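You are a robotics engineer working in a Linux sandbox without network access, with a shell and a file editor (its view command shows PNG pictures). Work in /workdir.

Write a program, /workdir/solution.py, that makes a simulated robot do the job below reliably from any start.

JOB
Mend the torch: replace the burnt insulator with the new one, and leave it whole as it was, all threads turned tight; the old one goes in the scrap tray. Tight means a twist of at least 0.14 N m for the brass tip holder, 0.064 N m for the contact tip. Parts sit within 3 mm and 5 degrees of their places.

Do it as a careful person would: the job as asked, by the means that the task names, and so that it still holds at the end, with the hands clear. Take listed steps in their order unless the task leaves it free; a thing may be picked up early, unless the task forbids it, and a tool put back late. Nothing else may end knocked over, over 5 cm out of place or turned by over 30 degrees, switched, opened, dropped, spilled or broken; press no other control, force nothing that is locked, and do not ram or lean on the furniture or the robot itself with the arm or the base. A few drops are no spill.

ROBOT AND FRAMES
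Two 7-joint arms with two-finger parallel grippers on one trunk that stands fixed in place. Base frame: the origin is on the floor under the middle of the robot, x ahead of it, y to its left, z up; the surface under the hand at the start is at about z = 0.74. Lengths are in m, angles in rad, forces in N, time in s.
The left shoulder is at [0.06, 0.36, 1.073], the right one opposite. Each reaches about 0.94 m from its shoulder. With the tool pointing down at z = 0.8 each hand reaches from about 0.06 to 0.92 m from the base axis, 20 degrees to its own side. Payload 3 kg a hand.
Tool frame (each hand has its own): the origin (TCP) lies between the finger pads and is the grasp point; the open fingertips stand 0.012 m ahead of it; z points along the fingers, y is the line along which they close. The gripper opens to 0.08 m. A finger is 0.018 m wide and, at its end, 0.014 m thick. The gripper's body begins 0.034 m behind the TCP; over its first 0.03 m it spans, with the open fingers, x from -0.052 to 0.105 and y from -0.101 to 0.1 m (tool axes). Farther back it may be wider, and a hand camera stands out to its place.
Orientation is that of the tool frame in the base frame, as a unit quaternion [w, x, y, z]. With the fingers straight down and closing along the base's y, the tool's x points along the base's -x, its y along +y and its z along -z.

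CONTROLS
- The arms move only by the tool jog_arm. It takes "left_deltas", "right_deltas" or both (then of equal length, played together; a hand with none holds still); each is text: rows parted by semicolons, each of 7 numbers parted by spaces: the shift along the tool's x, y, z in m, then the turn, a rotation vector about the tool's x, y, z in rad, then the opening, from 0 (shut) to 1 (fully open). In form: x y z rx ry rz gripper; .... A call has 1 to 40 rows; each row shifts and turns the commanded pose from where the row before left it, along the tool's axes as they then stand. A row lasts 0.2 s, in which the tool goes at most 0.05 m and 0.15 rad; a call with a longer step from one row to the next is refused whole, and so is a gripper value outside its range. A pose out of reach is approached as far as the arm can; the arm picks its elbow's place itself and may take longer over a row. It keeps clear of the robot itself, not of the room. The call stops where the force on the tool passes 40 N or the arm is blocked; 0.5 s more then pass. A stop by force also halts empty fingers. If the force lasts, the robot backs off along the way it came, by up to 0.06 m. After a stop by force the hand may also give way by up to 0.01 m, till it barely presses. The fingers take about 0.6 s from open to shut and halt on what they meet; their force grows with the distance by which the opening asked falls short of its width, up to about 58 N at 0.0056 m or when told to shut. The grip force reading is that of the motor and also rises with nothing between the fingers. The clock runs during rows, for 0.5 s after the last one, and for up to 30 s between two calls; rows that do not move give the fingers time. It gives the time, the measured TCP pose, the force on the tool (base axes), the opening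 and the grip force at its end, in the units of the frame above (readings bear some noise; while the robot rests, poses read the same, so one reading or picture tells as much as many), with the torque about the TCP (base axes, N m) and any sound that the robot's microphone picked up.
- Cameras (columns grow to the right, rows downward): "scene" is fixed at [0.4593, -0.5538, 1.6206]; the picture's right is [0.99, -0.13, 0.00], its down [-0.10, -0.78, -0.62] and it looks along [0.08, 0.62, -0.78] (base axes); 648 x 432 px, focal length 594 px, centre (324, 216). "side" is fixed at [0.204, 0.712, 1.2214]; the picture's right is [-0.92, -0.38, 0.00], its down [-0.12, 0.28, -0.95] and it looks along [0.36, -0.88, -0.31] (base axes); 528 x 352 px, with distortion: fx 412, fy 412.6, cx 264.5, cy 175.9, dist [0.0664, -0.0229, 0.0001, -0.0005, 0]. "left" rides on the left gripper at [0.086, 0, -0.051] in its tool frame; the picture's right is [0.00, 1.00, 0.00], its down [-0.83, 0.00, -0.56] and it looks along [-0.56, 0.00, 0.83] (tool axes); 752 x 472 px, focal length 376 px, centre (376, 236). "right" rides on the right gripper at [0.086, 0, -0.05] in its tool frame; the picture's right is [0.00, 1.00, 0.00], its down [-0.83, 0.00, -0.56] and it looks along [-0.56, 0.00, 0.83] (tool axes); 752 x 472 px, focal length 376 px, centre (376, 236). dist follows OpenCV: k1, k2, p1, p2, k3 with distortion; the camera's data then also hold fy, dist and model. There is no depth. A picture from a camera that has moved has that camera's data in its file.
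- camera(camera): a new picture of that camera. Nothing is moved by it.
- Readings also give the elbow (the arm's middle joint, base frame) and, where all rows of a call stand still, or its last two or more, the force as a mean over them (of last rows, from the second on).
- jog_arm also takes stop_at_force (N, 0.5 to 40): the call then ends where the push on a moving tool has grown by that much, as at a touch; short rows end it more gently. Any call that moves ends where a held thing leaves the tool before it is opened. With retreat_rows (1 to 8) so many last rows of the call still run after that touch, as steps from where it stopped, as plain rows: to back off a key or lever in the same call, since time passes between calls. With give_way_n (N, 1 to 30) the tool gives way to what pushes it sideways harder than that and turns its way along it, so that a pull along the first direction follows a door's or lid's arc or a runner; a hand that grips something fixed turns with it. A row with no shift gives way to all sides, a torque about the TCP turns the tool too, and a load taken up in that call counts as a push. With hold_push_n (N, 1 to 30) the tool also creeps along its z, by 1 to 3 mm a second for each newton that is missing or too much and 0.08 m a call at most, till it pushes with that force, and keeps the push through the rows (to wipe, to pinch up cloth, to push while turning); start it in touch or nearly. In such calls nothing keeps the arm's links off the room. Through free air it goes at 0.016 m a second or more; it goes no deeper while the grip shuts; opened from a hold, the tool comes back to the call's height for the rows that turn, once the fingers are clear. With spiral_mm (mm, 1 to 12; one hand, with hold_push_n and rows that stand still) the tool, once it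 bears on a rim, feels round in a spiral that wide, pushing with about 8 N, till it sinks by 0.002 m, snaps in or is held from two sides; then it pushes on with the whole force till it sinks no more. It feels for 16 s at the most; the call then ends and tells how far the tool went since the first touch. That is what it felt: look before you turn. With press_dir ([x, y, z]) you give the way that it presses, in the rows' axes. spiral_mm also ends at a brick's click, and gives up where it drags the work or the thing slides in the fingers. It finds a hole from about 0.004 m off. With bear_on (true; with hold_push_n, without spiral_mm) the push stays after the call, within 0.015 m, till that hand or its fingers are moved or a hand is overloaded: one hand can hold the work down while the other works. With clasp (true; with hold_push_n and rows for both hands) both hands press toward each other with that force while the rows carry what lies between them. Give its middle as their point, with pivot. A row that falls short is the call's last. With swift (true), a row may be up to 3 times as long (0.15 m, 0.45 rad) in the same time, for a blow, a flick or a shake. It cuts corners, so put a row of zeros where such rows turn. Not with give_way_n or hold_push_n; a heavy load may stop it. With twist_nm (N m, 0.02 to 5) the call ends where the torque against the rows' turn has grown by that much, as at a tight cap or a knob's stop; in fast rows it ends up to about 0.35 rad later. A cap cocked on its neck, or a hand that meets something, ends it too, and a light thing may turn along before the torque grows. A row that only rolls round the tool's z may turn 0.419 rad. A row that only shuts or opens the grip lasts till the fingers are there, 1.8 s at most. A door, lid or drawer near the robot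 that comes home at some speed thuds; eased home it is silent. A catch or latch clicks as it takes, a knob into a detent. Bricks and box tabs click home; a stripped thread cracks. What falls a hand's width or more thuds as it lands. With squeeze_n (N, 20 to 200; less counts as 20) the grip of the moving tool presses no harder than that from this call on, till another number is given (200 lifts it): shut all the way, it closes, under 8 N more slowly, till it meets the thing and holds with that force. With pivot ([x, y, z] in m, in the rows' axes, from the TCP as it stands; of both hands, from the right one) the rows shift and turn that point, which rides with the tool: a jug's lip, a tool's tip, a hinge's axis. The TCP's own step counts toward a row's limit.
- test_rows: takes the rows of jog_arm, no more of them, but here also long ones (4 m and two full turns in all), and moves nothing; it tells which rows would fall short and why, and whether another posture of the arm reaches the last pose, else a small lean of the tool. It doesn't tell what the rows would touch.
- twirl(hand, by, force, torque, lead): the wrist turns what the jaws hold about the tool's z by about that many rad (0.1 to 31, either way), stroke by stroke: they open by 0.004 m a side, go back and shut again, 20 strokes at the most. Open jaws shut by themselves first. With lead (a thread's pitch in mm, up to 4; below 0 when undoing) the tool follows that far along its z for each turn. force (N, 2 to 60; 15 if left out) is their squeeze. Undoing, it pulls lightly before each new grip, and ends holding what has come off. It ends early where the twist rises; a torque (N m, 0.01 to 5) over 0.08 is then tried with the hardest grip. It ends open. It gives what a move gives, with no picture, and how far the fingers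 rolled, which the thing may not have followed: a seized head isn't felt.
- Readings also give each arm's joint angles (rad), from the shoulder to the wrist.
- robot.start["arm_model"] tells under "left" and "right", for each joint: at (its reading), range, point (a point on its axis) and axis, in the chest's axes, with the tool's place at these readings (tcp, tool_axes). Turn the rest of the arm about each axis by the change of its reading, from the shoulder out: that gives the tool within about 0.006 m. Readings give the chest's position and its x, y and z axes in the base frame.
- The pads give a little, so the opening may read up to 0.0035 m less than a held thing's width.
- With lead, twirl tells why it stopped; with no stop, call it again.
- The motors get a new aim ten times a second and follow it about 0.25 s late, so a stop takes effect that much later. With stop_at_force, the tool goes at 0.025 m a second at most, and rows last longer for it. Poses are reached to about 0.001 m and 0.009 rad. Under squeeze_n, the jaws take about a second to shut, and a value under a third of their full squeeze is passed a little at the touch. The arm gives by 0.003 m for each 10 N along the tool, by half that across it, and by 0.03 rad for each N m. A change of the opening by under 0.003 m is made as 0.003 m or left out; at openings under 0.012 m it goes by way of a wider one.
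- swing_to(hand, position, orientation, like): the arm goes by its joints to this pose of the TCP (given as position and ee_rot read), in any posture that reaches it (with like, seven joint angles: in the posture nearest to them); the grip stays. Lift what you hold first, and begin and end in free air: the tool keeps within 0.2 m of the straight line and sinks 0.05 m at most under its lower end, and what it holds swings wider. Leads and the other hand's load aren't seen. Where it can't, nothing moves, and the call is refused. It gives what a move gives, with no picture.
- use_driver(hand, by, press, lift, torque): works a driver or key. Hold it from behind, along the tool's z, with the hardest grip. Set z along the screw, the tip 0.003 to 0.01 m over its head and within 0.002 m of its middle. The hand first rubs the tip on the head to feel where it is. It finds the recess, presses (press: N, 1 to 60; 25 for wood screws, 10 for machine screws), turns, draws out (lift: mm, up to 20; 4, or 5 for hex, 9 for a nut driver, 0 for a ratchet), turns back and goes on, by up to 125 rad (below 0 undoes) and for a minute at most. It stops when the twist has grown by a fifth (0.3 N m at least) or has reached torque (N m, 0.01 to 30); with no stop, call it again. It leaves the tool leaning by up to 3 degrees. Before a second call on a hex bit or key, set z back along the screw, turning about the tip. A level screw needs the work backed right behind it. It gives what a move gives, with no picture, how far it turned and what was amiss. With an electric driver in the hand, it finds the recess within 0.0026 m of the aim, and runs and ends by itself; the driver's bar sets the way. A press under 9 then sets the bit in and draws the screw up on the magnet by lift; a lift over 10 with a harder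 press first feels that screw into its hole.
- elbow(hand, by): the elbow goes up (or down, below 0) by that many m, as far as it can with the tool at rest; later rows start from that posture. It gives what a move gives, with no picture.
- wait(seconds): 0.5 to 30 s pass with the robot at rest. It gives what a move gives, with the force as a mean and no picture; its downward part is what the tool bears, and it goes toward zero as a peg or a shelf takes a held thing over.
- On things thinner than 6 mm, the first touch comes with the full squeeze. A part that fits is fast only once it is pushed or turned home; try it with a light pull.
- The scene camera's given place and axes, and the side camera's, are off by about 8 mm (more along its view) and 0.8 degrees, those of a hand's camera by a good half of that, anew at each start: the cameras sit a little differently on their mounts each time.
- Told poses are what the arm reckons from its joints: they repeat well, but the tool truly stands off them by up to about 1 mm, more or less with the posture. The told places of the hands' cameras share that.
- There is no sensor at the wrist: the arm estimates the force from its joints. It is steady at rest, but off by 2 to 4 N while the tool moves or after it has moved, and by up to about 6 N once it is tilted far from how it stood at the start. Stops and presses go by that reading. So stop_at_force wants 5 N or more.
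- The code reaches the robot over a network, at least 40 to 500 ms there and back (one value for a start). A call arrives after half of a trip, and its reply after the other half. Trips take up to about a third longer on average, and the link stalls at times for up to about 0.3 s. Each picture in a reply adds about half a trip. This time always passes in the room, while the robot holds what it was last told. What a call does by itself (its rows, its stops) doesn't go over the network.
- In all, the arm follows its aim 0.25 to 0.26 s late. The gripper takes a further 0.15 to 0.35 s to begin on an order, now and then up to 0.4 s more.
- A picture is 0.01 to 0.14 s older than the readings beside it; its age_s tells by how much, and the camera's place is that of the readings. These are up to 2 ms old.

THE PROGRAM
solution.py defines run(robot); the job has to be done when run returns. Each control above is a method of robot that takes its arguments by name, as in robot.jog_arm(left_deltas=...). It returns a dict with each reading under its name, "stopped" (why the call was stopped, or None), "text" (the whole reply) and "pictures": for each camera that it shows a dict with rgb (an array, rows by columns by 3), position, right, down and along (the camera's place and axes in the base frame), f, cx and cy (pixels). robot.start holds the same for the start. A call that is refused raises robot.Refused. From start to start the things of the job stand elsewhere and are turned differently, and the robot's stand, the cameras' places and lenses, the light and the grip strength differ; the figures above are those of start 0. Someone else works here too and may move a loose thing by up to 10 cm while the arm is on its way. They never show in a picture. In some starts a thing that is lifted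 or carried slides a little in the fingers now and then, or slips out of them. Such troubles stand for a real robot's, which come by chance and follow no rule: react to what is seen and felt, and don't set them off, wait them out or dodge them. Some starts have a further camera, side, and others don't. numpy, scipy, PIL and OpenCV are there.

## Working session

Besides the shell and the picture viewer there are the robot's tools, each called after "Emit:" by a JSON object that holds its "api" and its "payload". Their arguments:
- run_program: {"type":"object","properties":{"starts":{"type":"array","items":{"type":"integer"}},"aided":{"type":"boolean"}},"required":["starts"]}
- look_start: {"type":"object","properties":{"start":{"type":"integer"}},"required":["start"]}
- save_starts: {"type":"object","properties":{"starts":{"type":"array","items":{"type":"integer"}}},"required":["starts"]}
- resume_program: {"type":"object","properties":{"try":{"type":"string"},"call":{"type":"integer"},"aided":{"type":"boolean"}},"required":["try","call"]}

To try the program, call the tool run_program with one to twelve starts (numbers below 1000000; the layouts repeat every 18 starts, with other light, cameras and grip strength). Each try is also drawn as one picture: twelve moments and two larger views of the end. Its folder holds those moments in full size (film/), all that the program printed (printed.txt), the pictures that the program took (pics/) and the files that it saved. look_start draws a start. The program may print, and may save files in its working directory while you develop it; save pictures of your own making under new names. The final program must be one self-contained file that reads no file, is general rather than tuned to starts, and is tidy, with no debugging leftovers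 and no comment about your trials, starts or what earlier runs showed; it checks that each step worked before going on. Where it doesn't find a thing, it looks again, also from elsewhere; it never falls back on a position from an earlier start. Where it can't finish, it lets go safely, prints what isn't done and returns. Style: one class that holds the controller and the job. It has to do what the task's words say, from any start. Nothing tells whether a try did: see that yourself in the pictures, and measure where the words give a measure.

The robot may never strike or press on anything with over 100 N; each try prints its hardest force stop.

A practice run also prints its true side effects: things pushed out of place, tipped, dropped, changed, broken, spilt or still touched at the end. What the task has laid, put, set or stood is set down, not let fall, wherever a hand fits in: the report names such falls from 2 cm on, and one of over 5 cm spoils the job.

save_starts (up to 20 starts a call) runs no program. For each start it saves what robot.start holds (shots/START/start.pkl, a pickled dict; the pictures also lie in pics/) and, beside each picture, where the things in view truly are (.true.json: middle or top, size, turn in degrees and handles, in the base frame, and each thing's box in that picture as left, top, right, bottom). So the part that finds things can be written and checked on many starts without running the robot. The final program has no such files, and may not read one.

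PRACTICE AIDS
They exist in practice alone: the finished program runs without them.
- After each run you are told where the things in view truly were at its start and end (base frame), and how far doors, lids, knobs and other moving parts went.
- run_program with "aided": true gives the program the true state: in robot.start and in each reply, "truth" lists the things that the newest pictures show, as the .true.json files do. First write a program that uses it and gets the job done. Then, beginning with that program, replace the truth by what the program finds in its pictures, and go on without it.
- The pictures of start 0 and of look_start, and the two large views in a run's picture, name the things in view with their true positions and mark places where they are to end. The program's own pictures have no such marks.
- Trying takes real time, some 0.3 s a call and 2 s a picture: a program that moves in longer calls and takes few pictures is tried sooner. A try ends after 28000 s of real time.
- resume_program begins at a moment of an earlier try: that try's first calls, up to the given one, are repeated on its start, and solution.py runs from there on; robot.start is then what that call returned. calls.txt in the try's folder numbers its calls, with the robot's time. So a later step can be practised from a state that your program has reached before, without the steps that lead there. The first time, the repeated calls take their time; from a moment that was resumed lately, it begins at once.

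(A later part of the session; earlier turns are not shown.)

```bash
cd /workdir && wc -l main.py && sed -n 1,420p main.py
```

```text
1257 main.py
"""Mends a welding torch: strips its head onto the rack, scraps the burnt insulator, rebuilds the head on the new one.

A pose is (x, y, z, yaw, lean): the fingers point down, lean about their closing line and turn about the vertical.
"""
from collections import namedtuple
from functools import lru_cache
from itertools import product
from types import SimpleNamespace

import cv2
import numpy as np
from scipy.ndimage import gaussian_filter1d, map_coordinates
from scipy.optimize import least_squares
from scipy.spatial.transform import Rotation

# rims: (height over its foot, radius); bores: inner radius at foot and top; home: height of its foot on the torch;
# grip: height of the TCP over its foot; probe: (finger gap, height over its foot) at which the fingertips bear on it;
# peg: its place along the rack.
Part = namedtuple("Part", "name colour rims bores home grip probe peg")
NOZZLE = Part("gas nozzle", "copper", ((0, .0134), (.046, .0134), (.069, .0103)), (.0125, .0077),
              .867, .040, (.0135, .069), -.110)
HOLDER = Part("tip holder", "brass", ((0, .0095), (.0125, .0095), (.0125, .0084), (.025, .0084), (.025, .0062),
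                                      (.043, .0062), (.051, .0033)), (.0065, 0), .883, .0215, (0., .051), 0.)
DIFFUSER = Part("diffuser", "white", ((0, .0104), (.018, .0104)), (.0078, .0078), .865, .016, (.017, .018), .055)
RING = Part("nozzle ring", "steel", ((0, .0138), (.011, .0138)), (.0108, .0108), .856, .0148, (.0235, .011), .110)
NEW = Part("new insulator", "beige", ((0, .0135), (.011, .0135), (.011, .0103), (.020, .0103)), (.0079, .0078),
           .845, .0165, (.017, .020), None)
BURNT = NEW._replace(name="burnt insulator", colour="brown")
PARKED = (NOZZLE, HOLDER, DIFFUSER, RING)

TABLE, TRAY_FLOOR, PLATE_TOP, RACK_TOP, TRAY_RIM, STUB_TOP, TORCH_TOP = .740, .744, .748, .752, .770, .8915, .936
RACK_HALF, PLATE_HALF, PLATE_AHEAD, TRAY_HALF = (.135, .022), (.0816, .05), .0516, (.06, .045)
PEG_HEIGHT, RACK_HOLE, MOUTH_RADIUS, LEAFLET_HALF, LEAFLET_SLOPE = .007, -.055, .00785, .211, .54
PITCH, THREAD_LENGTH = .0015, .0045
TIP_GRIP, TIP_WIDTH = .039, .012
HOLDER_TWIST, TIP_TWIST = .16, .085

UP = np.array([0, 0, 1.])
CIRCLE = np.array([[np.cos(angle), np.sin(angle), 0] for angle in np.arange(32) * np.pi / 16])
CELL = .002
MAP = np.insert(np.mgrid[.2:1.:CELL, -.8:.5:CELL], 2, TABLE, axis=0).transpose(1, 2, 0)

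SHOULDER = {"left": np.array([.06, .36, 1.073]), "right": np.array([.06, -.36, 1.073])}
YAW_RANGE = {"left": (-3.3, 1.75), "right": (-1.75, 3.3)}
YAWS, LEANS = np.arange(-4.2, 4.3, .1), np.arange(-6, 7) * .15
REST = {"left": (.42, .40, 1.15, 0, 0), "right": (.42, -.40, 1.15, 0, 0)}
OVERVIEWS = (((.45, 0, 1.15, 0, 0), (.68, .04, 1.1, -.6, .3), (.7, -.25, 1.1, 1.6, .2), (.62, -.2, 1.1, 2.6, 0),
              (.5, -.4, 1.15, 0, 0)),
             ((.55, -.25, 1.15, -1.2, .1), (.3, -.2, 1.15, 0, .2), (.55, .05, 1.15, 1.2, .1), (.65, -.55, 1.1, 1.2, .1)))
FINGERTIP, SLACK, FULL_SQUEEZE, LIGHT_SQUEEZE, TOUCH, FIRM_PUSH = .012, .0045, 200, 22, 6, 26

# Colours, as bounds on the logarithms of red/green, blue/green and green, less those of the table.
COLOURS = {
    "table": ((-.09, .09), (-.07, .07), (-.9, .6)),
    "blue": ((-3, .1), (.35, 3), (-3, 3)),
    "red": ((.5, 5), (-.15, .3), (-3, 3)),
    "green": ((-3, -.4), (-3, -.2), (-3, 3)),
    "paper": ((.14, .32), (-.02, .11), (.1, 3)),
    "copper": ((.45, 2), (-1.2, -.2), (-3, .3)),
    "brass": ((.2, 1), (-1.6, -.25), (-3, .3)),
    "white": ((.12, .28), (0, .13), (-.1, 3)),
    "steel": ((.1, .3), (0, .16), (-.3, 3)),
    "brown": ((.24, .55), (-.15, .05), (-3, -.5)),
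    "beige": ((.14, .4), (-.7, -.12), (-.9, 3)),
}


class TorchRepair:
    def __init__(self, robot):
        self.robot = robot
        self.reading = robot.start
        self.hand = "right"
        self.aim = {hand: self.measured(hand) for hand in SHOULDER}
        self.aim_is_exact = {hand: False for hand in SHOULDER}
        self.gap = {hand: .08 for hand in SHOULDER}
        self.mount = {hand: np.zeros(6) for hand in SHOULDER}
        self.axis = self.torch = self.rack = self.tray = self.bare = None
        self.stem, self.sag = TORCH_TOP, 0.
        self.first_maps = {}
        self.missed = []
        self.scenery = {}
        self.places = {}
        self.held = None

    # ------------------------------------------------------------------ moving

    @staticmethod
    def rotation(poses):
        """The tool's axes at a pose, or at each of several."""
        angles = np.asarray(poses, float)[..., 3:5]
        return Rotation.from_euler("ZY", angles + [0, np.pi]).as_matrix()

    @staticmethod
    def bearing(hand, places):
        """The direction from the shoulder to a place."""
        offset = np.asarray(places, float)[..., :2] - SHOULDER[hand][:2]
        return np.arctan2(offset[..., 1], offset[..., 0])

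    def measured(self, hand=None):
        hand = hand or self.hand
        position = self.reading[hand + "_position"]
        axes = Rotation.from_quat(np.roll(self.reading[hand + "_ee_rot"], -1)).as_matrix()
        roll = self.reading[hand + "_joint angles"][6]
        rough = self.bearing(hand, position) + (roll if hand == "left" else -roll)
        yaw = rough + (np.arctan2(-axes[0, 1], axes[1, 1]) - rough + np.pi) % (2 * np.pi) - np.pi
        return np.array([*position, yaw, np.arctan2(axes[2, 0], -axes[2, 2])])

    def flange(self, hand, poses):
        """For each pose: the tool's z, the place of the last joint, and the way square to z from it to the shoulder."""
        along = self.rotation(poses)[:, :, 2]
        flange = poses[:, :3] - .207 * along
        inward = SHOULDER[hand] - flange
        return along, flange, self.unit(inward - (inward * along).sum(1, keepdims=True) * along)

    def reachable(self, hand, poses):
        _, flange, inward = self.flange(hand, poses)
        stretch = np.linalg.norm(flange + .088 * inward - SHOULDER[hand], axis=1)
        roll = poses[:, 3] - self.bearing(hand, poses)
        low, high = YAW_RANGE[hand]
        spare = .3 * np.abs(poses[:, 4])
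        return (stretch < .695) & (stretch > .27) & (roll >= low + spare) & (roll <= high - spare)

    def go(self, pose=None, z=None, yaw=None, step=.04, turn=.14, **options):
        """Moves the working hand in a straight line. Tells whether it got there without a stop."""
        start = self.aim[self.hand]
        goal = np.array(start if pose is None else pose, float)
        goal[2] = goal[2] if z is None else z
        goal[3] = goal[3] if yaw is None else yaw
        change = goal - start
        count = max(1, int(np.ceil(max(np.linalg.norm(change[:3]) / step, np.linalg.norm(change[3:]) / turn))))
        path = np.linspace(start, goal, count + 1)
        axes = self.rotation(path)
        shifts, goal[:3] = [], start[:3]
        for row_axes, point in zip(axes, path[1:, :3]):
            shifts.append(((point - goal[:3]) @ row_axes).round(4))  # The robot takes shifts in whole tenths of a mm.
            goal[:3] += row_axes @ shifts[-1]
        turns = Rotation.from_matrix(axes[:-1].transpose(0, 2, 1) @ axes[1:]).as_rotvec()
        for first in range(0, count, 40):
            self.jog(np.hstack([shifts, turns])[first:first + 40], **options)
            if self.reading["stopped"]:
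                gone = (self.measured() - start) @ change / max(change @ change, 1e-12)
                self.aim[self.hand] = start + np.clip(gone, 0, 1) * change
                self.aim_is_exact[self.hand] = False
                return False
        self.aim[self.hand] = goal
        return True

    def jog(self, steps, **options):
        rows = [[*step, self.gap[self.hand] / .08] for step in steps]
        text = ";".join(" ".join(f"{value:.7f}" for value in row) for row in rows)
        self.reading = self.robot.jog_arm(**{self.hand + "_deltas": text}, **options)
        if self.held and self.gap[self.hand] == 0:
            self.check_grip()

    def check_grip(self):
        part = self.held.part
        if "left the tool" in str(self.reading["stopped"]):
            self.reading = dict(self.robot.wait(seconds=2), stopped=self.reading["stopped"])
        if self.reading[self.hand + "_finger_gap"] < max(.004, min(self.held.width, 2 * part.rims[-1][1]) - .005):
            self.held = None
            raise RuntimeError(f"the {part.name} slipped out of the fingers")

    def reset_aim(self):
        """Gives the robot the present aim again, in free air, where a stop or a limit has left it with another."""
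        pose = self.aim[self.hand]
        if not self.aim_is_exact[self.hand] or np.abs(self.measured() - pose)[:3].max() > .0013:
            orientation = np.roll(Rotation.from_matrix(self.rotation(pose)).as_quat(), 1)
            try:
                self.reading = self.robot.swing_to(hand=self.hand, position=pose[:3].tolist(), orientation=orientation.tolist(),
                                                   like=list(self.reading[self.hand + "_joint angles"]))
                self.aim_is_exact[self.hand] = True
            except self.robot.Refused:
                self.aim[self.hand] = self.measured()

    def travel(self, pose):
        """Goes to a pose, rising on the way as far as what stands on the table makes it."""
        pose = np.array(pose, float)
        start = self.aim[self.hand]
        path = np.linspace(start, pose, 30)
        height = min(start[2], pose[2])
        while height < 1.3 and np.abs(path[0] - path[-1]).max() > .003:
            path[:, 2] = height - .015
            if self.clearance(self.hand, path).min() > .012:
                break
            height += .01
        for end in (np.r_[start[:2], max(height, start[2]), start[3:]], np.r_[pose[:2], max(height, pose[2]), pose[3:]], pose):
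            if np.abs(end - self.aim[self.hand]).max() > 1e-4:
                if not self.go(end, step=.04 if min(end[2], self.aim[self.hand][2]) > 1 else .028):
                    raise RuntimeError(f"the {self.hand} hand met something on its way")
                self.reset_aim()

    def carry(self, pose):
        """Takes the held part to a pose; it rises or sinks over bare table, where a fall does the least harm."""
        start = self.aim[self.hand]
        low, high = sorted((start, pose), key=lambda end: end[2])
        if high[2] - low[2] > .08:
            gates = np.array([(*spot, low[2], *high[3:]) for spot in self.bare_spots(.06, (high, .35), (low, .1))])
            usable = self.reachable(self.hand, gates) & (self.clearance(self.hand, gates) > .015)
            if usable.any():
                self.travel(gates[usable][0])
        self.travel(pose)

    def use(self, hand):
        """Makes this hand the working one, with the other out of its way."""
        if hand != self.hand:
            self.travel(REST[self.hand])
            self.hand = hand

    def set_gap(self, gap):
        if abs(gap - self.gap[self.hand]) > 1e-4:
            self.gap[self.hand] = gap
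            self.jog([np.zeros(6)])

    def shut(self, squeeze=FULL_SQUEEZE):
        self.gap[self.hand] = 0.
        self.jog([np.zeros(6)], squeeze_n=squeeze)

    def grips(self, width, slack=SLACK):
        return width - slack < self.reading[self.hand + "_finger_gap"] < width + .0015

    def lower(self, z, step=.002, force=TOUCH):
        """Feels its way down to a height. Gives how far above it the hand came to rest."""
        for _ in range(5):
            before = self.measured()[2]
            if self.go(z=z, step=step, stop_at_force=force) or before - self.measured()[2] < .0007:
                break
        return self.measured()[2] - z

    def slip_on(self, z):
        """Lowers the held part over a peg or stem; where it lands on the rim, feels round for the way down."""
        if self.lower(z) > .003:
            self.jog(np.zeros((2, 6)), hold_push_n=8, spiral_mm=3)
            self.aim[self.hand], self.aim_is_exact[self.hand] = self.measured(), False
            self.lower(z)
        return self.measured()[2] - z

    # ------------------------------------------------------------------ what stands in the way

    @staticmethod
    def point_on(frame, ahead, aside=0.):
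        """The place (x, y) that lies so far ahead and to the left in a frame (x, y, heading)."""
        cos, sin = np.cos(frame[2]), np.sin(frame[2])
        return np.array([frame[0] + cos * ahead - sin * aside, frame[1] + sin * ahead + cos * aside])

    def block(self, frame, ahead, aside, half, top, rounding=0.):
        return (*self.point_on(frame, ahead, aside), frame[2], *half, rounding, top)

    def obstacles(self):
        """Upright blocks: x, y, heading, half length, half width, rounding, top."""
        blocks = [block for group in self.scenery.values() for block in group]
        if self.torch is not None:
            blocks += [self.block(self.torch, PLATE_AHEAD, 0, PLATE_HALF, PLATE_TOP),
                       self.block(self.torch, 0, 0, (0, 0), self.stem + .001, .015),
                       self.block(self.torch, .025, 0, (.025, .010), .820),
                       self.block(self.torch, .062, 0, (.013, .024), .805),
                       self.block(self.torch, .096, 0, (.018, .012), .797, .003),
                       self.block(self.rack, 0, 0, RACK_HALF, RACK_TOP)]
            blocks += [self.block(self.torch, ahead, aside, (0, 0), .7505, .005)
                       for ahead in (-.018, .121) for aside in (-.038, .038)]
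            blocks += [self.block(self.rack, ahead, -.012, (0, 0), RACK_TOP + .003, .004) for ahead in (-.082, .082)]
            blocks += [self.block(self.rack, part.peg, 0, (0, 0), RACK_TOP + PEG_HEIGHT, part.bores[0] - .001)
                       for part in PARKED]
        for part, place in self.places.items():
            for height, radius in part.rims:
                centre = place.foot + height * place.axis
                top = centre[2] + radius * np.hypot(*place.axis[:2]) + .003
                blocks.append((*centre[:2], 0, 0, 0, radius + .001, top))
        return blocks

    @staticmethod
    def shell(*spans, spacing=.008):
        """Points all over the faces of a box."""
        ticks = [np.linspace(low, high, int(np.ceil(abs(high - low) / spacing)) + 1) for low, high in spans]
        points = np.stack(np.meshgrid(*ticks), -1).reshape(-1, 3)
        return points[np.isclose(points[:, :, None], np.array(spans)).any(axis=(1, 2))]

    def finger_points(self, gap):
        finger = self.shell((-.009, .009), (0, .0145), (-.034, .012), spacing=.0046)
        finger[:, 1] = gap / 2 + finger[:, 1] * np.interp(finger[:, 2], [-.034, -.006], [1.85, 1])
        return [finger, finger * [1, -1, 1]]

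    def hand_points(self, gap):
        """The outside of the gripper and its camera, in the tool's axes."""
        palm = self.shell((-.021, .021), (-.103, .103), (-.1, -.034), spacing=.011)
        palm[:, 0] *= np.interp(palm[:, 2], [-.065, -.034], [1.5, 1])
        return np.vstack([*self.finger_points(gap), palm,
                          self.shell((-.053, -.029), (-.019, .019), (-.09, -.045), spacing=.015),
                          self.shell((.072, .114), (-.02, .02), (-.09, -.047), spacing=.014),
                          self.shell((.03, .08), (-.008, .008), (-.1, -.07), spacing=.016),
                          self.shell((-.05, .05), (-.05, .05), (-.24, -.1), spacing=.022)])

    @staticmethod
    def rim_points(part, foot, axis):
        """Rings of points all along a part."""
        first = np.cross(axis, [.01, 1, .02] if abs(axis[1]) < .9 else [1, 0, 0])
        first /= np.linalg.norm(first)
        ring = CIRCLE[::2] @ [first, np.cross(axis, first), axis]
        rims = np.vstack([np.linspace(low, high, int((high[0] - low[0]) / .008) + 2)
                          for low, high in zip(part.rims, part.rims[1:])])
        return np.vstack([foot + height * axis + radius * ring for height, radius in np.unique(rims, axis=0)])

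    def room(self, points, blocks):
        """How far each point is from the nearest block. A gap over a top counts sixfold, as heights are well known."""
        room = 6 * (points[..., 2] - TABLE)
        flat = points.reshape(-1, 3)
        low, high = flat.min(0), flat.max(0)
        for x, y, heading, half_length, half_width, rounding, top in blocks:
            span = np.hypot(half_length, half_width) + rounding + .1
            if low[2] > top + .02 or (low[:2] - span > (x, y)).any() or (high[:2] + span < (x, y)).any():
                continue
            near = points[..., 2] < top + .02
            dx, dy, dz = (points[near] - (x, y, top)).T
            ahead = np.abs(dx * np.cos(heading) + dy * np.sin(heading)) - half_length
            aside = np.abs(dy * np.cos(heading) - dx * np.sin(heading)) - half_width
            beside = np.hypot(ahead.clip(0), aside.clip(0)) + np.maximum(ahead, aside).clip(None, 0) - rounding
            room[near] = np.minimum(room[near], np.maximum(beside, 6 * dz))
        return room

    def wrist_points(self, hand, poses):
        """For each pose, points on the underside of the wrist, wherever the elbow may swivel it."""
        along, flange, inward = self.flange(hand, poses)
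        points = [((radius + .056 * np.sin(tilt)) * np.cos(turn), (radius + .056 * np.sin(tilt)) * np.sin(turn),
                   .056 * np.cos(tilt)) for radius, first, last in ((.088, -.9, 1), (.12, 0, 1.7))
                  for turn in np.arange(first, last, .17) for tilt in np.arange(-.8, 2, .4)]
        return flange[:, None] + np.array(points) @ np.stack([inward, np.cross(along, inward), along], axis=1)

    def clearance(self, hand, poses, gap=None):
        """For each pose, the room round hand and wrist: with the fingers at this gap, or else as they are, load and all."""
        if gap is None and self.held:
            points = np.vstack([self.hand_points(self.held.width),
                                self.rim_points(self.held.part, self.held.foot, self.held.axis)])
        else:
            points = self.hand_points(self.gap[hand] if gap is None else gap)
        points = poses[:, None, :3] + points @ self.rotation(poses).transpose(0, 2, 1)
        return self.room(np.hstack([points, self.wrist_points(hand, poses)]), self.obstacles()).min(1)

    def choose(self, hand, poses, gaps, costs, enough):
        """The index and merit of the pose in reach that best weighs clearance, up to enough, against cost."""
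        gaps = np.broadcast_to(gaps, len(poses))
        costs = costs + .0003 * np.abs(poses[:, 3] - self.bearing(hand, poses) - np.mean(YAW_RANGE[hand]))
        within = np.flatnonzero(self.reachable(hand, poses))
        order = within[np.argsort(costs[within])]
        merits = np.full(len(poses), -np.inf)
        for chunk in np.split(order, np.arange(150, len(order), 150)):
            if not len(chunk) or merits.max() > enough - costs[chunk[0]]:
                break
            for gap in np.unique(gaps[chunk]):
                some = chunk[gaps[chunk] == gap]
                fingers = np.vstack(self.finger_points(gap)) @ self.rotation(poses[some]).transpose(0, 2, 1)
                some = some[self.room(poses[some, None, :3] + fingers, self.obstacles()).min(1) > .0005]
                if len(some):
                    room = self.clearance(hand, poses[some], gap)
                    merit = np.minimum(room, enough) + .03 * np.minimum(room, .04) - costs[some]
                    merits[some] = np.where(room > .0005, merit, -np.inf)
        return (int(merits.argmax()) if np.isfinite(merits.max()) else None), merits.max()

    def bare_spots(self, room, *pulls):
        """Places on the bare table, best first: with this much room round them and near the poses that pull."""
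        spots = MAP[::8, ::8, :2].reshape(-1, 2)
        merits = np.minimum(self.bare[::8, ::8].ravel(), room)
        merits = merits - sum(weight * np.linalg.norm(spots - pose[:2], axis=1) for pose, weight in pulls)
        return spots[np.argsort(-merits)[:80]]

    # ------------------------------------------------------------------ seeing

    def view(self, picture, hand):
        logs = np.log(cv2.GaussianBlur(picture["rgb"].astype(np.float32), (0, 0), .7) + 4)
        tint = np.dstack([logs[..., 0] - logs[..., 1], logs[..., 2] - logs[..., 1], logs[..., 1]])
        sample = tint[::4, ::4].reshape(-1, 3)
        greenish = sample[(np.abs(sample[:, 0] + .25) < .15) & (np.abs(sample[:, 1] + .13) < .12)]
        table = np.median(greenish, axis=0) if len(greenish) > 200 else np.array([-.2, -.1, 4.7])
        axes = Rotation.from_matrix(np.column_stack([picture[key] for key in ("right", "down", "along")])).as_matrix()
        view = SimpleNamespace(hand=hand, rgb=picture["rgb"].astype(np.float32), tint=tint - table.astype(np.float32),
                               origin=np.array(picture["position"]), axes=axes, focal=picture["f"],
                               centre=np.array([picture["cx"], picture["cy"]]) - .5, pose=self.measured(hand))
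        own = self.finger_points(self.reading[hand + "_finger_gap"])
        if self.held and hand == self.hand:
            own.append(self.rim_points(self.held.part, self.held.foot, self.held.axis))
        view.clear = self.apart_from(view, [view.pose[:3] + points @ self.rotation(view.pose).T for points in own], 25)
        view.inside = cv2.erode(view.clear, np.ones((7, 7)), borderValue=0)
        return view

    def apart_from(self, view, bodies, margin):
        """The mask of a view without these bodies, each given by points on it, and so many pixels round them."""
        mask = np.ones(view.rgb.shape[:2], np.uint8)
        for points in bodies:
            cv2.fillConvexPoly(mask, cv2.convexHull(self.project(view, points).clip(-2e4, 2e4).astype(np.int32)), 0)
        return cv2.erode(mask, np.ones((2 * margin + 1,) * 2))

    def look(self, pose=None):
        if pose is not None:
            self.travel(pose)
        return self.view(self.robot.camera(camera=self.hand)["pictures"][self.hand], self.hand)

    def camera(self, view, mount=None):
        mount = self.mount[view.hand] if mount is None else mount
        return view.origin + view.axes @ mount[:3], view.axes @ Rotation.from_rotvec(mount[3:]).as_matrix()

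    def project(self, view, points, mount=None):
        origin, axes = self.camera(view, mount)
        local = (np.asarray(points) - origin) @ axes
        return local[..., :2] / local[..., 2:].clip(.005) * view.focal + view.centre

    def on_level(self, view, pixels, z):
        """Where the lines of sight through these pixels meet a height."""
        origin, axes = self.camera(view)
        rays = np.insert((np.asarray(pixels, float) - view.centre) / view.focal, 2, 1, axis=-1) @ axes.T
        return origin + rays * (z - origin[2]) / rays[..., 2:].clip(None, -1e-3)

    @staticmethod
    def in_view(view, pixels):
        return map_coordinates(view.inside, [pixels[..., 1], pixels[..., 0]], order=0) > 0

    @staticmethod
    def sample(image, pixels):
        return map_coordinates(image, [pixels[..., 1], pixels[..., 0]], order=1, mode="nearest")

    @staticmethod
    def mask(view, colour):
        low, high = np.array(COLOURS[colour]).T
```

```bash
cd /workdir && sed -n 420,850p main.py
```

```text
        low, high = np.array(COLOURS[colour]).T
        return ((view.tint > low) & (view.tint < high)).all(-1) * view.clear

    def share(self, views, colour, points):
        """For each row of points, the share that shows this colour, averaged over the views."""
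        shares = []
        for view in views:
            pixels = self.project(view, points)
            seen = self.sample(self.mask(view, colour).astype(np.float32), pixels) * self.in_view(view, pixels)
            shares.append(seen.mean(-1))
        return np.mean(shares, axis=0)

    def patches(self, view, colour, z, join=3):
        """The outlines of this colour's patches, laid on a height, largest first; and whether each is wholly seen."""
        mask = cv2.morphologyEx(self.mask(view, colour), cv2.MORPH_OPEN, np.ones((2, 2)))
        mask = cv2.morphologyEx(mask, cv2.MORPH_CLOSE, np.ones((join, join)))
        found = []
        for contour in cv2.findContours(mask, cv2.RETR_EXTERNAL, cv2.CHAIN_APPROX_SIMPLE)[0]:
            if cv2.contourArea(contour) > 25:
                outline = self.on_level(view, contour[:, 0], z)[:, :2].astype(np.float32)
                found.append(SimpleNamespace(outline=outline, area=cv2.contourArea(outline), pixels=contour[:, 0],
                                             whole=self.in_view(view, contour[:, 0]).all()))
        return sorted(found, key=lambda patch: -patch.area)

    def find_box(self, views, colour, z, half):
        """The frame (x, y, heading of its length) of the patch most like a rectangle of this colour and size, or None."""
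        best, least = None, .025
        for view in views:
            for patch in self.patches(view, colour, z, join=7)[:3]:
                centre, size, angle = cv2.minAreaRect(patch.outline)
                misfit = np.abs(np.sort(size)[::-1] - 2 * np.array(half)).max()
                if patch.whole and misfit < least:
                    best, least = np.array([*centre, np.radians(angle + (90 if size[1] > size[0] else 0))]), misfit
        return best

    def from_above(self, view, image, height=0.):
        """An image of this view, laid on the map of the table."""
        return cv2.remap(image, self.project(view, MAP + height * UP).astype(np.float32), None, cv2.INTER_LINEAR)

    def overviews(self, poses):
        """Pictures of the table from these poses, each with a map of what has changed since the first from there."""
        self.use("right")
        views = []
        for pose in poses:
            self.travel(pose)
            self.set_gap(.08)
            view = self.look()
            tints = self.from_above(view, view.tint * np.float32([1, 1, .3]), .01)
            first = self.first_maps.setdefault(pose, tints)
            shifted = [np.roll(first, shift, (0, 1)) for shift in product((-1, 0, 1), repeat=2)]
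            view.changed = np.min([np.linalg.norm(tints - old, axis=-1) for old in shifted], axis=0) > .1
            views.append(view)
        if poses is OVERVIEWS[0]:
            bare = np.max([self.from_above(view, self.mask(view, "table")) for view in views], axis=0)
            self.bare = CELL * cv2.distanceTransform(cv2.medianBlur(bare, 3), cv2.DIST_L2, 5)
        return views

    # ------------------------------------------------------------------ the fixed things

    def find_torch(self, views):
        """The place of the torch's axis, where two views agree on a copper column, or None."""
        grid = np.mgrid[.3:.95:.003, -.5:.4:.003]
        places = grid.reshape(2, -1).T
        columns = np.stack([np.insert(places, 2, z, axis=1) for z in np.linspace(.875, .92, 6)], axis=1)
        shares = np.sort([self.share([view], "copper", columns) for view in views], axis=0)[-2:].sum(0)
        smooth = cv2.GaussianBlur(shares.reshape(grid.shape[1:]), (0, 0), 2)
        return places[np.argmax(smooth)] if shares.max() > 1.3 else None

    def find_heading(self, views, axis):
        """The way from the torch's axis to its clamp: the one in which its plate covers the table."""
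        headings = np.radians(np.arange(-180, 180, 1))
        shares = []
        for spread in (-.004, .004):
            points, normals = self.rectangle((0, 0, 0), PLATE_AHEAD, PLATE_HALF, PLATE_TOP)
            turned = (points + spread * normals) @ Rotation.from_euler("Z", -headings[:, None]).as_matrix()
            shares.append(self.share(views, "table", turned + [*axis, 0]))
        return headings[np.argmax(shares[1] - shares[0])]

    def rectangle(self, frame, ahead, half, z):
        """Points along the sides of a level rectangle, and their outward normals."""
        points, normals = [], []
        for axis in (0, 1):
            for sign in (-1, 1):
                for offset in np.arange(.005 - half[1 - axis], half[1 - axis] - .004, .005):
                    local = np.roll([sign * half[axis], offset], axis)
                    points.append([*self.point_on(frame, ahead + local[0], local[1]), z])
                    normals.append([*self.point_on((0, 0, frame[2]), *np.roll([sign, 0], axis)), 0])
        return np.array(points), np.array(normals)

    def outlines(self, rack, torch=None):
        """Edges to fit: points, outward normals, colour channel, and +1 where the inside is the brighter."""
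        points, normals = self.rectangle(rack, 0, RACK_HALF, RACK_TOP)
        ends = np.abs(normals[:, :2] @ self.point_on((0, 0, rack[2]), 1)) > .5
        edges = [(points[some], normals[some], 2, 1) for some in (~ends, ends)]
        if torch is not None:
            edges += [(*self.rectangle(torch[2:], PLATE_AHEAD, PLATE_HALF, PLATE_TOP), 2, 1),
                      (CIRCLE * MOUTH_RADIUS + [*torch[:2], TORCH_TOP], CIRCLE, 0, -1)]
        return edges

    def trace(self, view, points, normals, channel, sign, reach):
        """Looks for the edge within reach of each point. Gives which were found, where, and the normals there."""
        pixels = self.project(view, points)
        tangents = self.project(view, points + 1e-4 * np.cross([0, 0, 1], normals)) - pixels
        across = tangents[:, ::-1] * [1, -1] / np.linalg.norm(tangents, axis=1, keepdims=True).clip(1e-9)
        across *= np.sign(((self.project(view, points + 1e-4 * normals) - pixels) * across).sum(1, keepdims=True))
        seen = np.flatnonzero(self.in_view(view, pixels))
        if not len(seen):
            return seen, pixels[seen], across[seen]
        distance = np.median(np.linalg.norm(points[seen] - view.origin, axis=1))
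        limit = max(2.5, reach * view.focal / distance)
        steps = np.arange(-limit - 2, limit + 2.01, .25)
        profiles = self.sample(view.rgb[..., channel], pixels[seen, None] + steps[:, None] * across[seen, None])
        slopes = (-4 * sign * gaussian_filter1d(profiles, 3, axis=1, order=1))[:, 8:-8]
        peak = slopes.argmax(1)
        good = (slopes.max(1) > 5) & (peak > 0) & (peak < slopes.shape[1] - 1)
        seen, peak, slopes = seen[good], peak[good], slopes[good]
        before, at, after = (slopes[np.arange(len(peak)), peak + shift] for shift in (-1, 0, 1))
        offsets = steps[8 + peak] + .125 * (before - after) / np.minimum(before - 2 * at + after, -1e-9)
        return seen, pixels[seen] + offsets[:, None] * across[seen], across[seen]

    def adjust(self, views, reaches, state, free):
        """Fits the first `free` values of the state to the edges in these views, and counts the points that then fit.

        The state is the camera's mount (6), the rack (3) and, if given, the nozzle's mouth (2) and the torch's plate (3).
        """
        state = np.array(state)

        def edges_at(values):
            values = np.r_[values, state[free:]]
            return self.outlines(values[6:9], values[9:] if len(values) > 9 else None)

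        def errors(values):
            edges = edges_at(values)
            return [((self.project(view, edges[kind][0][seen], values[:6]) - pixels) * across).sum(1)
                    for view, kind, seen, pixels, across in traces]

        for reach in reaches:
            traces = [(view, kind, *self.trace(view, *edge, reach))
                      for view in views for kind, edge in enumerate(edges_at(state[:free]))]
            state[:free] = least_squares(lambda values: np.r_[np.concatenate(errors(values)), values[:6] / .005],
                                         state[:free], loss="cauchy", f_scale=.5, x_scale=1e-3, max_nfev=15).x
            self.mount[self.hand] = state[:6].copy()
        fitting = np.zeros(4)
        for (_, kind, *_), error in zip(traces, errors(state[:free])):
            fitting[kind] += (np.abs(error) < 1).sum()
        return state, fitting

    def find_mouth(self, views, near):
        """The middle of the nozzle's mouth: a bright rim round a dark bore."""
        centres = np.mgrid[-.014:.0141:.0005, -.014:.0141:.0005].reshape(2, -1).T + near
        contrast = np.zeros(len(centres))
        for view in views:
            for radius, sign in ((MOUTH_RADIUS + .001, 1), (MOUTH_RADIUS - .001, -1)):
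                pixels = self.project(view, np.insert(centres, 2, TORCH_TOP, axis=1)[:, None] + radius * CIRCLE)
                contrast += sign * self.sample(np.log(view.rgb[..., 0] + 10), pixels).mean(1)
        return centres[np.argmax(contrast)]

    def survey(self):
        """Finds the torch and the rack, roughly and then exactly; feels by how much the arm's heights are off there."""
        self.hand = "left"
        views = []
        for poses in OVERVIEWS:
            views += self.overviews(poses)
            axis, rack = self.find_torch(views), self.find_box(views, "blue", RACK_TOP, RACK_HALF)
            if axis is not None and rack is not None:
                break
        else:
            raise RuntimeError("the torch and its rack were not found")
        self.torch, self.rack = np.r_[axis, self.find_heading(views, axis)], rack
        self.note_scenery(views)
        for turn in (0, .4):
            over_torch = [self.look((*axis, .985, self.bearing("right", axis) + yaw - turn, 0))
                          for yaw in (-.9, .4, 1.6, 2.8)]
            over_rack = [self.look((*rack[:2], .95, self.bearing("right", rack) + yaw - turn, 0)) for yaw in (3.1, 1.6, 0)]
            close = over_torch + over_rack
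            rack = self.find_box(views + close, "blue", RACK_TOP, RACK_HALF)
            state, _ = self.adjust(close + views, (.012, .008, .005, .003, .002), np.r_[np.zeros(6), rack], 9)
            mouth = self.find_mouth(over_torch, axis)
            state = np.r_[state, mouth, mouth, self.find_heading(close, mouth)]
            state, fitting = self.adjust(close, (.002, .001, .001), state, len(state))
            if (fitting > (140, 12, 100, 60)).all():
                break
        else:
            raise RuntimeError("the torch and its rack could not be measured")
        self.rack, self.axis, self.torch = state[6:9], state[9:11], state[11:]
        ends = np.array([[*self.point_on(self.rack, sign * RACK_HOLE), RACK_TOP] for sign in (1, -1)])
        brightness = sum(self.sample(view.tint[..., 2], self.project(view, ends)) for view in over_rack[::2])
        self.rack[2] += np.pi * (brightness[0] > brightness[1])
        self.note_scenery(views)
        self.places[NEW] = SimpleNamespace(foot=next(self.likely_spots(views, NEW)), axis=UP)
        self.sag = np.clip(self.feel(NOZZLE), -.002, .003)

    def work_with(self, hand):
        """Changes hands; the left camera's mount is first fitted to the torch and the rack, known by now."""
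        self.use(hand)
        if not self.mount[hand].any():
            place = (min(self.torch[0], .62), self.torch[1] + .08)
            views = [self.look((*place, 1.03, yaw, 0)) for yaw in (-.2, -1.4, -2.6)]
            self.adjust(views, (.009, .006, .004, .002, .0015), np.r_[np.zeros(6), self.rack, self.axis, self.torch], 6)

    def note_scenery(self, views):
        """Notes the tray, the green label plate and the leaflet, as far as these views show them."""
        tray = self.find_box(views, "red", TRAY_RIM - .004, TRAY_HALF)
        if tray is not None:
            self.tray = tray
            self.scenery["tray"] = [self.block(tray, 0, 0, TRAY_HALF, TRAY_FLOOR)] + [
                wall for sign in (-1, 1) for wall in (
                    self.block(tray, sign * TRAY_HALF[0], 0, (.005, TRAY_HALF[1]), TRAY_RIM + .003),
                    self.block(tray, 0, sign * TRAY_HALF[1], (TRAY_HALF[0], .005), TRAY_RIM + .003))]
        labels = [patch for view in views for patch in self.patches(view, "green", TABLE + .004, join=7)[:1]
                  if patch.whole and patch.area > .001]
        if labels:
            centre, size, angle = cv2.minAreaRect(sorted(labels, key=lambda patch: patch.area)[len(labels) // 2].outline)
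            self.scenery["label"] = [(*centre, np.radians(angle), size[0] / 2, size[1] / 2, .003, TABLE + .007),
                                     (*centre, 0, 0, 0, .016, TABLE + .014)]
        self.note_leaflet(views)

    def note_leaflet(self, views):
        """The leaflet leans back from the straight edge of its paper that is nearest to the torch."""
        feet = []
        for patch in [patch for view in views for patch in self.patches(view, "paper", TABLE)[:1] if patch.area > .03]:
            corners = cv2.approxPolyDP(cv2.convexHull(patch.outline), .006, True)[:, 0].astype(float)
            for first, second in zip(corners, np.roll(corners, -1, axis=0)):
                middle, across = (first + second) / 2, (second - first)[::-1] * [-1, 1]
                back = across * np.sign(across @ (corners.mean(0) - middle))
                if .15 < np.linalg.norm(back) < 2.2 * LEAFLET_HALF and back @ (middle - self.torch[:2]) > 0:
                    merit = np.linalg.norm(back) / 2 - np.linalg.norm(middle - self.torch[:2])
                    feet.append((merit, (*middle, np.arctan2(back[1], back[0]))))
        if feet:
            frame = max(feet)[1]
            offsets = np.arange(-.35, .35, .004)
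            margin = np.array([[(*self.point_on(frame, depth, offset), TABLE + depth / LEAFLET_SLOPE)
                                for depth in (.002, .004, .006)] for offset in offsets])
            paper = offsets[self.share(views, "paper", margin) > .15]
            low, high = (paper.min(), paper.max()) if len(paper) else (0, 0)
            half = max(LEAFLET_HALF, 2 * LEAFLET_HALF - (high - low) / 2) + .005
            depths = (-.004, .012, .03, .05, .08, .145)
            self.scenery["leaflet"] = [self.block(frame, .15, (low + high) / 2, (.15 - front, half),
                                                  TABLE + .005 + back / LEAFLET_SLOPE)
                                       for front, back in zip(depths, depths[1:])]

    # ------------------------------------------------------------------ matching a part's shape

    @staticmethod
    @lru_cache
    def sketch(part):
        """Points on a part's edges about its middle (x toward the eye, z along its axis) and the edges' directions;
        then, for every 5 degrees between its axis and the line of sight, how much edge each point shows."""
        heights, radii = np.array(part.rims).T
        points, ways = [], []
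        for height, radius in (*part.rims, *zip((0, heights[-1]), part.bores)):
            for angle in np.linspace(0, 2 * np.pi, int(2 * np.pi * radius / .003), endpoint=False):
                points.append([radius * np.cos(angle), radius * np.sin(angle), height])
                ways.append([-.003 * np.sin(angle), .003 * np.cos(angle), 0])
        for height, side in product(np.arange(.0012, heights[-1], .002), (-1, 1)):
            below, above = np.interp([height - 1e-5, height + 1e-5], heights, radii)
            points.append([0, side * below, height])
            ways.append([0, side * (above - below) * 100, .002])
        points, ways = np.array(points), np.array(ways)
        slants = np.radians(np.arange(0, 181, 5))
        sights = np.column_stack([np.sin(slants), 0 * slants, np.cos(slants)])
        rays = points[:, None] + sights[:, None, None] * np.geomspace(.001, .06, 20)[:, None]
        inside = np.hypot(rays[..., 0], rays[..., 1]) < np.interp(rays[..., 2], heights, radii, left=0, right=0) - .0002
        weights = ~inside.any(-1) * np.linalg.norm(np.cross(ways, sights[:, None]), axis=-1)
        return points - heights[-1] / 2 * UP, ways, weights / weights.sum(1, keepdims=True)

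    @staticmethod
    def edge_map(view):
        """For each pixel the direction of the edge there, as cosine and sine of twice its angle; zero where none is."""
        logs = cv2.GaussianBlur(np.log(view.rgb + 10), (0, 0), .8)
        dx, dy = (cv2.Sobel(logs, cv2.CV_32F, *order, scale=1 / 8) for order in ((1, 0), (0, 1)))
        strength = cv2.dilate((dx * dx + dy * dy).mean(-1), np.ones((3, 3))) + .02 ** 2
        return np.dstack([(dy * dy - dx * dx).mean(-1), -2 * (dx * dy).mean(-1)]) * (view.clear / strength)[..., None]

    def drawing(self, view, part, middles, axes):
        """The pixels and weighted directions of the part's edges, for each way it may lie."""
        points, ways, weights = self.sketch(part)
        sights = self.unit(self.camera(view)[0] - middles)
        aside = self.unit(np.cross(axes, sights + 1e-6))
        frames = np.stack([np.cross(aside, axes), aside, axes], axis=1)
        places = middles[:, None] + points @ frames
        pixels = self.project(view, places)
        dx, dy = np.moveaxis(self.unit(self.project(view, places + ways @ frames / 10) - pixels), -1, 0)
        slants = np.degrees(np.arccos((sights * axes).sum(1).clip(-1, 1)))
        return pixels, np.dstack([dx * dx - dy * dy, 2 * dx * dy]) * weights[np.rint(slants / 5).astype(int), :, None]

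    @staticmethod
    def unit(vectors):
        return vectors / np.linalg.norm(vectors, axis=-1, keepdims=True).clip(1e-12)

    def likeness(self, views, blur, part, middles, axes):
        """For each way the part may lie, the share of its edges that the views show."""
        total = 0
        for view in views:
            pixels, strokes = self.drawing(view, part, middles, axes)
            found = cv2.remap(view.edges[blur], pixels.astype(np.float32), None, cv2.INTER_LINEAR)
            total = total + (found * strokes).sum((1, 2))
        return total / len(views)

    def guesses(self, views, part, near):
        """The eight most promising ways (middle, axis) for the part to lie near a place."""
        ups, turns = np.linspace(-1, 1, 400), np.arange(400) * np.pi * (3 - np.sqrt(5))
        axes = np.column_stack([np.sqrt(1 - ups ** 2) * np.cos(turns), np.sqrt(1 - ups ** 2) * np.sin(turns), ups])
        grid = np.mgrid[-18:19, -18:19, -12:13].reshape(3, -1).T * .0015 + near
        scores = np.zeros((len(axes), len(grid)), np.float32)
        for view in views:
            pixels, strokes = self.drawing(view, part, np.tile(near, (len(axes), 1)), axes)
            offsets = np.rint((pixels - self.project(view, near)) / 2).astype(int)
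            reach = np.abs(offsets).max()
            centres = np.rint(self.project(view, grid) / 2).astype(int)
            corner = centres.min(0)
            window = cv2.warpAffine(view.edges[0][::2, ::2], np.c_[np.eye(2), reach - corner],
                                    (centres.max(0) - corner + 2 * reach + 1).tolist())
            columns, rows = (centres - corner).T
            for score, offset, stroke in zip(scores, offsets + reach, strokes):
                stamp = np.zeros((2 * reach + 1, 2 * reach + 1, 2), np.float32)
                np.add.at(stamp, (offset[:, 1], offset[:, 0]), stroke)
                score += cv2.matchTemplate(window, stamp, cv2.TM_CCORR)[rows, columns]
        heights, radii = np.array(part.rims).T
        lowest = ((heights - heights[-1] / 2) * axes[:, 2:] - radii * np.hypot(axes[:, :1], axes[:, 1:2])).min(1)
        scores[lowest[:, None] + grid[:, 2] < TABLE - .005] = -1
        for other, place in self.places.items():
            scores[:, np.linalg.norm(grid - self.middle(other, place), axis=1) < .012] = -1
        guesses = []
        for index in np.argsort(-scores.max(1)):
            middle, axis = grid[scores[index].argmax()], axes[index]
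            if all(axis @ old_axis < .94 or np.linalg.norm(middle - old) > .004 for old, old_axis in guesses):
                guesses.append((middle, axis))
                if len(guesses) == 8:
                    break
        return guesses

    def refine(self, views, part, middle, axis, shift=.0015, turn=.08):
        """Homes in on the best likeness near a guess. Gives that likeness, the middle and the axis."""
        noise = np.random.default_rng(0).normal(size=(15, 2, 100, 3)) * .83 ** np.arange(15)[:, None, None, None]
        for count, (shifts, turns) in enumerate(noise):
            middles, axes = middle + shifts * shift, self.unit(axis + turns * turn)
            likeness = self.likeness(views, count // 5, part, middles, axes)
            best = np.argsort(-likeness)[:8]
            middle, axis = middles[best].mean(0), self.unit(axes[best].mean(0))
        return likeness[best].mean(), middle, axis

    def match(self, views, part, near):
        """The place (foot, axis) near here that looks most like the part, and whether it stands upright on a floor."""
        for view in views:
            edges = self.edge_map(view)
            view.edges = [cv2.GaussianBlur(edges, (0, 0), 1.5), cv2.GaussianBlur(edges, (0, 0), .7), edges]
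        fits = [self.refine(views, part, *guess) for guess in self.guesses(views, part, near)]
        likeness, middle, axis = max(fits, key=lambda fit: fit[0])
        half = part.rims[-1][0] / 2
        if part.bores[0] == part.bores[1] and axis[2] < 0:
            axis = -axis
        upright = axis[2] > np.cos(.12)
        if upright:
            _, middle, axis = self.refine(views, part, middle, UP, .001, 0)
        lowest = self.rim_points(part, middle - half * axis, axis)[:, 2].min()
        floors = [TABLE] + [block[6] for block in self.obstacles()
                            if self.room(np.array([[*middle[:2], block[6] - .0005]]), [block])[0] < .002]
        step = min(np.array(floors) - lowest, key=abs)
        rests = abs(step) < .005
        return SimpleNamespace(foot=middle - half * axis + rests * step * UP, axis=axis, upright=upright and rests,
                               likeness=likeness)

    # ------------------------------------------------------------------ loose parts

    @staticmethod
    def width(part):
        return 2 * part.rims[0][1]

    @staticmethod
    def middle(part, place):
        return place.foot + part.rims[-1][0] / 2 * place.axis

    def hidden(self, eye, points, blocks):
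        """The share of these points that the blocks hide from the eye."""
        lines = points[:, None] + np.linspace(0, 1, 120)[1:, None] * (eye - points)[:, None]
        return (self.room(lines, blocks) < 0).any(1).mean()

    def likely_spots(self, views, part):
        """The three places at which these views most agree on a patch of the part's colour, above all a new one."""
        known = [self.rim_points(other, place.foot, place.axis) for other, place in self.places.items()]
        known.append(np.vstack([[*self.axis, z] + .015 * CIRCLE for z in (.83, TORCH_TOP)]))
        maps = []
        for view in views:
            unknown = view.clear * self.apart_from(view, known, 2).astype(np.float32)
            coloured = self.from_above(view, unknown * self.mask(view, part.colour), .01)
            weights = coloured * .04 + view.changed * (coloured + .12 * self.from_above(view, unknown, .01))
            maps.append(cv2.GaussianBlur(weights, (0, 0), .008 / CELL) - cv2.GaussianBlur(weights, (0, 0), .03 / CELL))
        table = cv2.fillConvexPoly(np.zeros_like(self.bare), cv2.convexHull(cv2.findNonZero(self.bare // .02)), 1)
        table *= self.room(MAP + .001 * UP, self.scenery.get("leaflet", [])) > -.01
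        evidence = np.sqrt(np.clip(maps, 0, None)).mean(0) * table
        for _ in range(3):
            spot = MAP[np.unravel_index(evidence.argmax(), evidence.shape)]
            evidence[np.linalg.norm(MAP - spot, axis=-1) < .03] = 0
            yield spot

    def leads(self, part):
        """Places where the part may lie: where it was last seen, then what looks like it from above."""
        if part in self.places:
            yield self.middle(part, self.places.pop(part))
        for poses in OVERVIEWS:
            views = self.overviews(poses)
            self.note_scenery(views)
            for spot in self.likely_spots(views, part):
                yield spot + (.012 + part.rims[-1][0] / 4) * UP

    def viewpoints(self, middle):
        """The hand and two poses from which it sees a place closely, from two sides, with little in the way."""
        rim = middle + .014 * np.array([[1, 0, 0], [0, 1, 0], [-1, 0, 0], [0, -1, 0], [0, 0, .5]])
        tall = [block for block in self.obstacles() if block[6] > TRAY_RIM]
        choices = [(np.inf, self.hand, [])]
        for hand in SHOULDER:
            poses = np.array([(0, 0, 0, yaw, lean) for yaw in YAWS[::3] for lean in (-.3, 0, .3)] * 2)
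            distances = np.repeat([.16, .22], len(poses) // 2)
            axes = self.rotation(poses)
            eyes = middle - distances[:, None] * (axes @ [-.56, 0, .83])
            poses[:, :3] = eyes - axes @ [.086, 0, -.051]
            usable = self.reachable(hand, poses) & (poses[:, 2] > 2 * middle[2] - TABLE + .04)
            usable &= self.clearance(hand, poses - [0, 0, .01, 0, 0], .08) > .015
            if usable.sum() > 1:
                poses, eyes, distances = poses[usable], eyes[usable], distances[usable]
                costs = np.array([4 * self.hidden(eye, rim, tall) for eye in eyes]) + 4 * distances + .3 * np.abs(poses[:, 4])
                sights = self.unit(eyes - middle)
                pairs = (costs + costs[:, None] + 4 * np.clip(sights @ sights.T - .7, 0, None)
                         + .05 * np.abs(poses[:, 3] - poses[:, 3, None]))
                pair = poses[list(np.unravel_index(pairs.argmin(), pairs.shape))]
                choices.append((pairs.min() + .8 * (hand == "left"), hand, pair))
        return min(choices, key=lambda choice: choice[0])[1:]

    def locate(self, part):
        """Searches the table for a loose part and measures how it lies."""
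```

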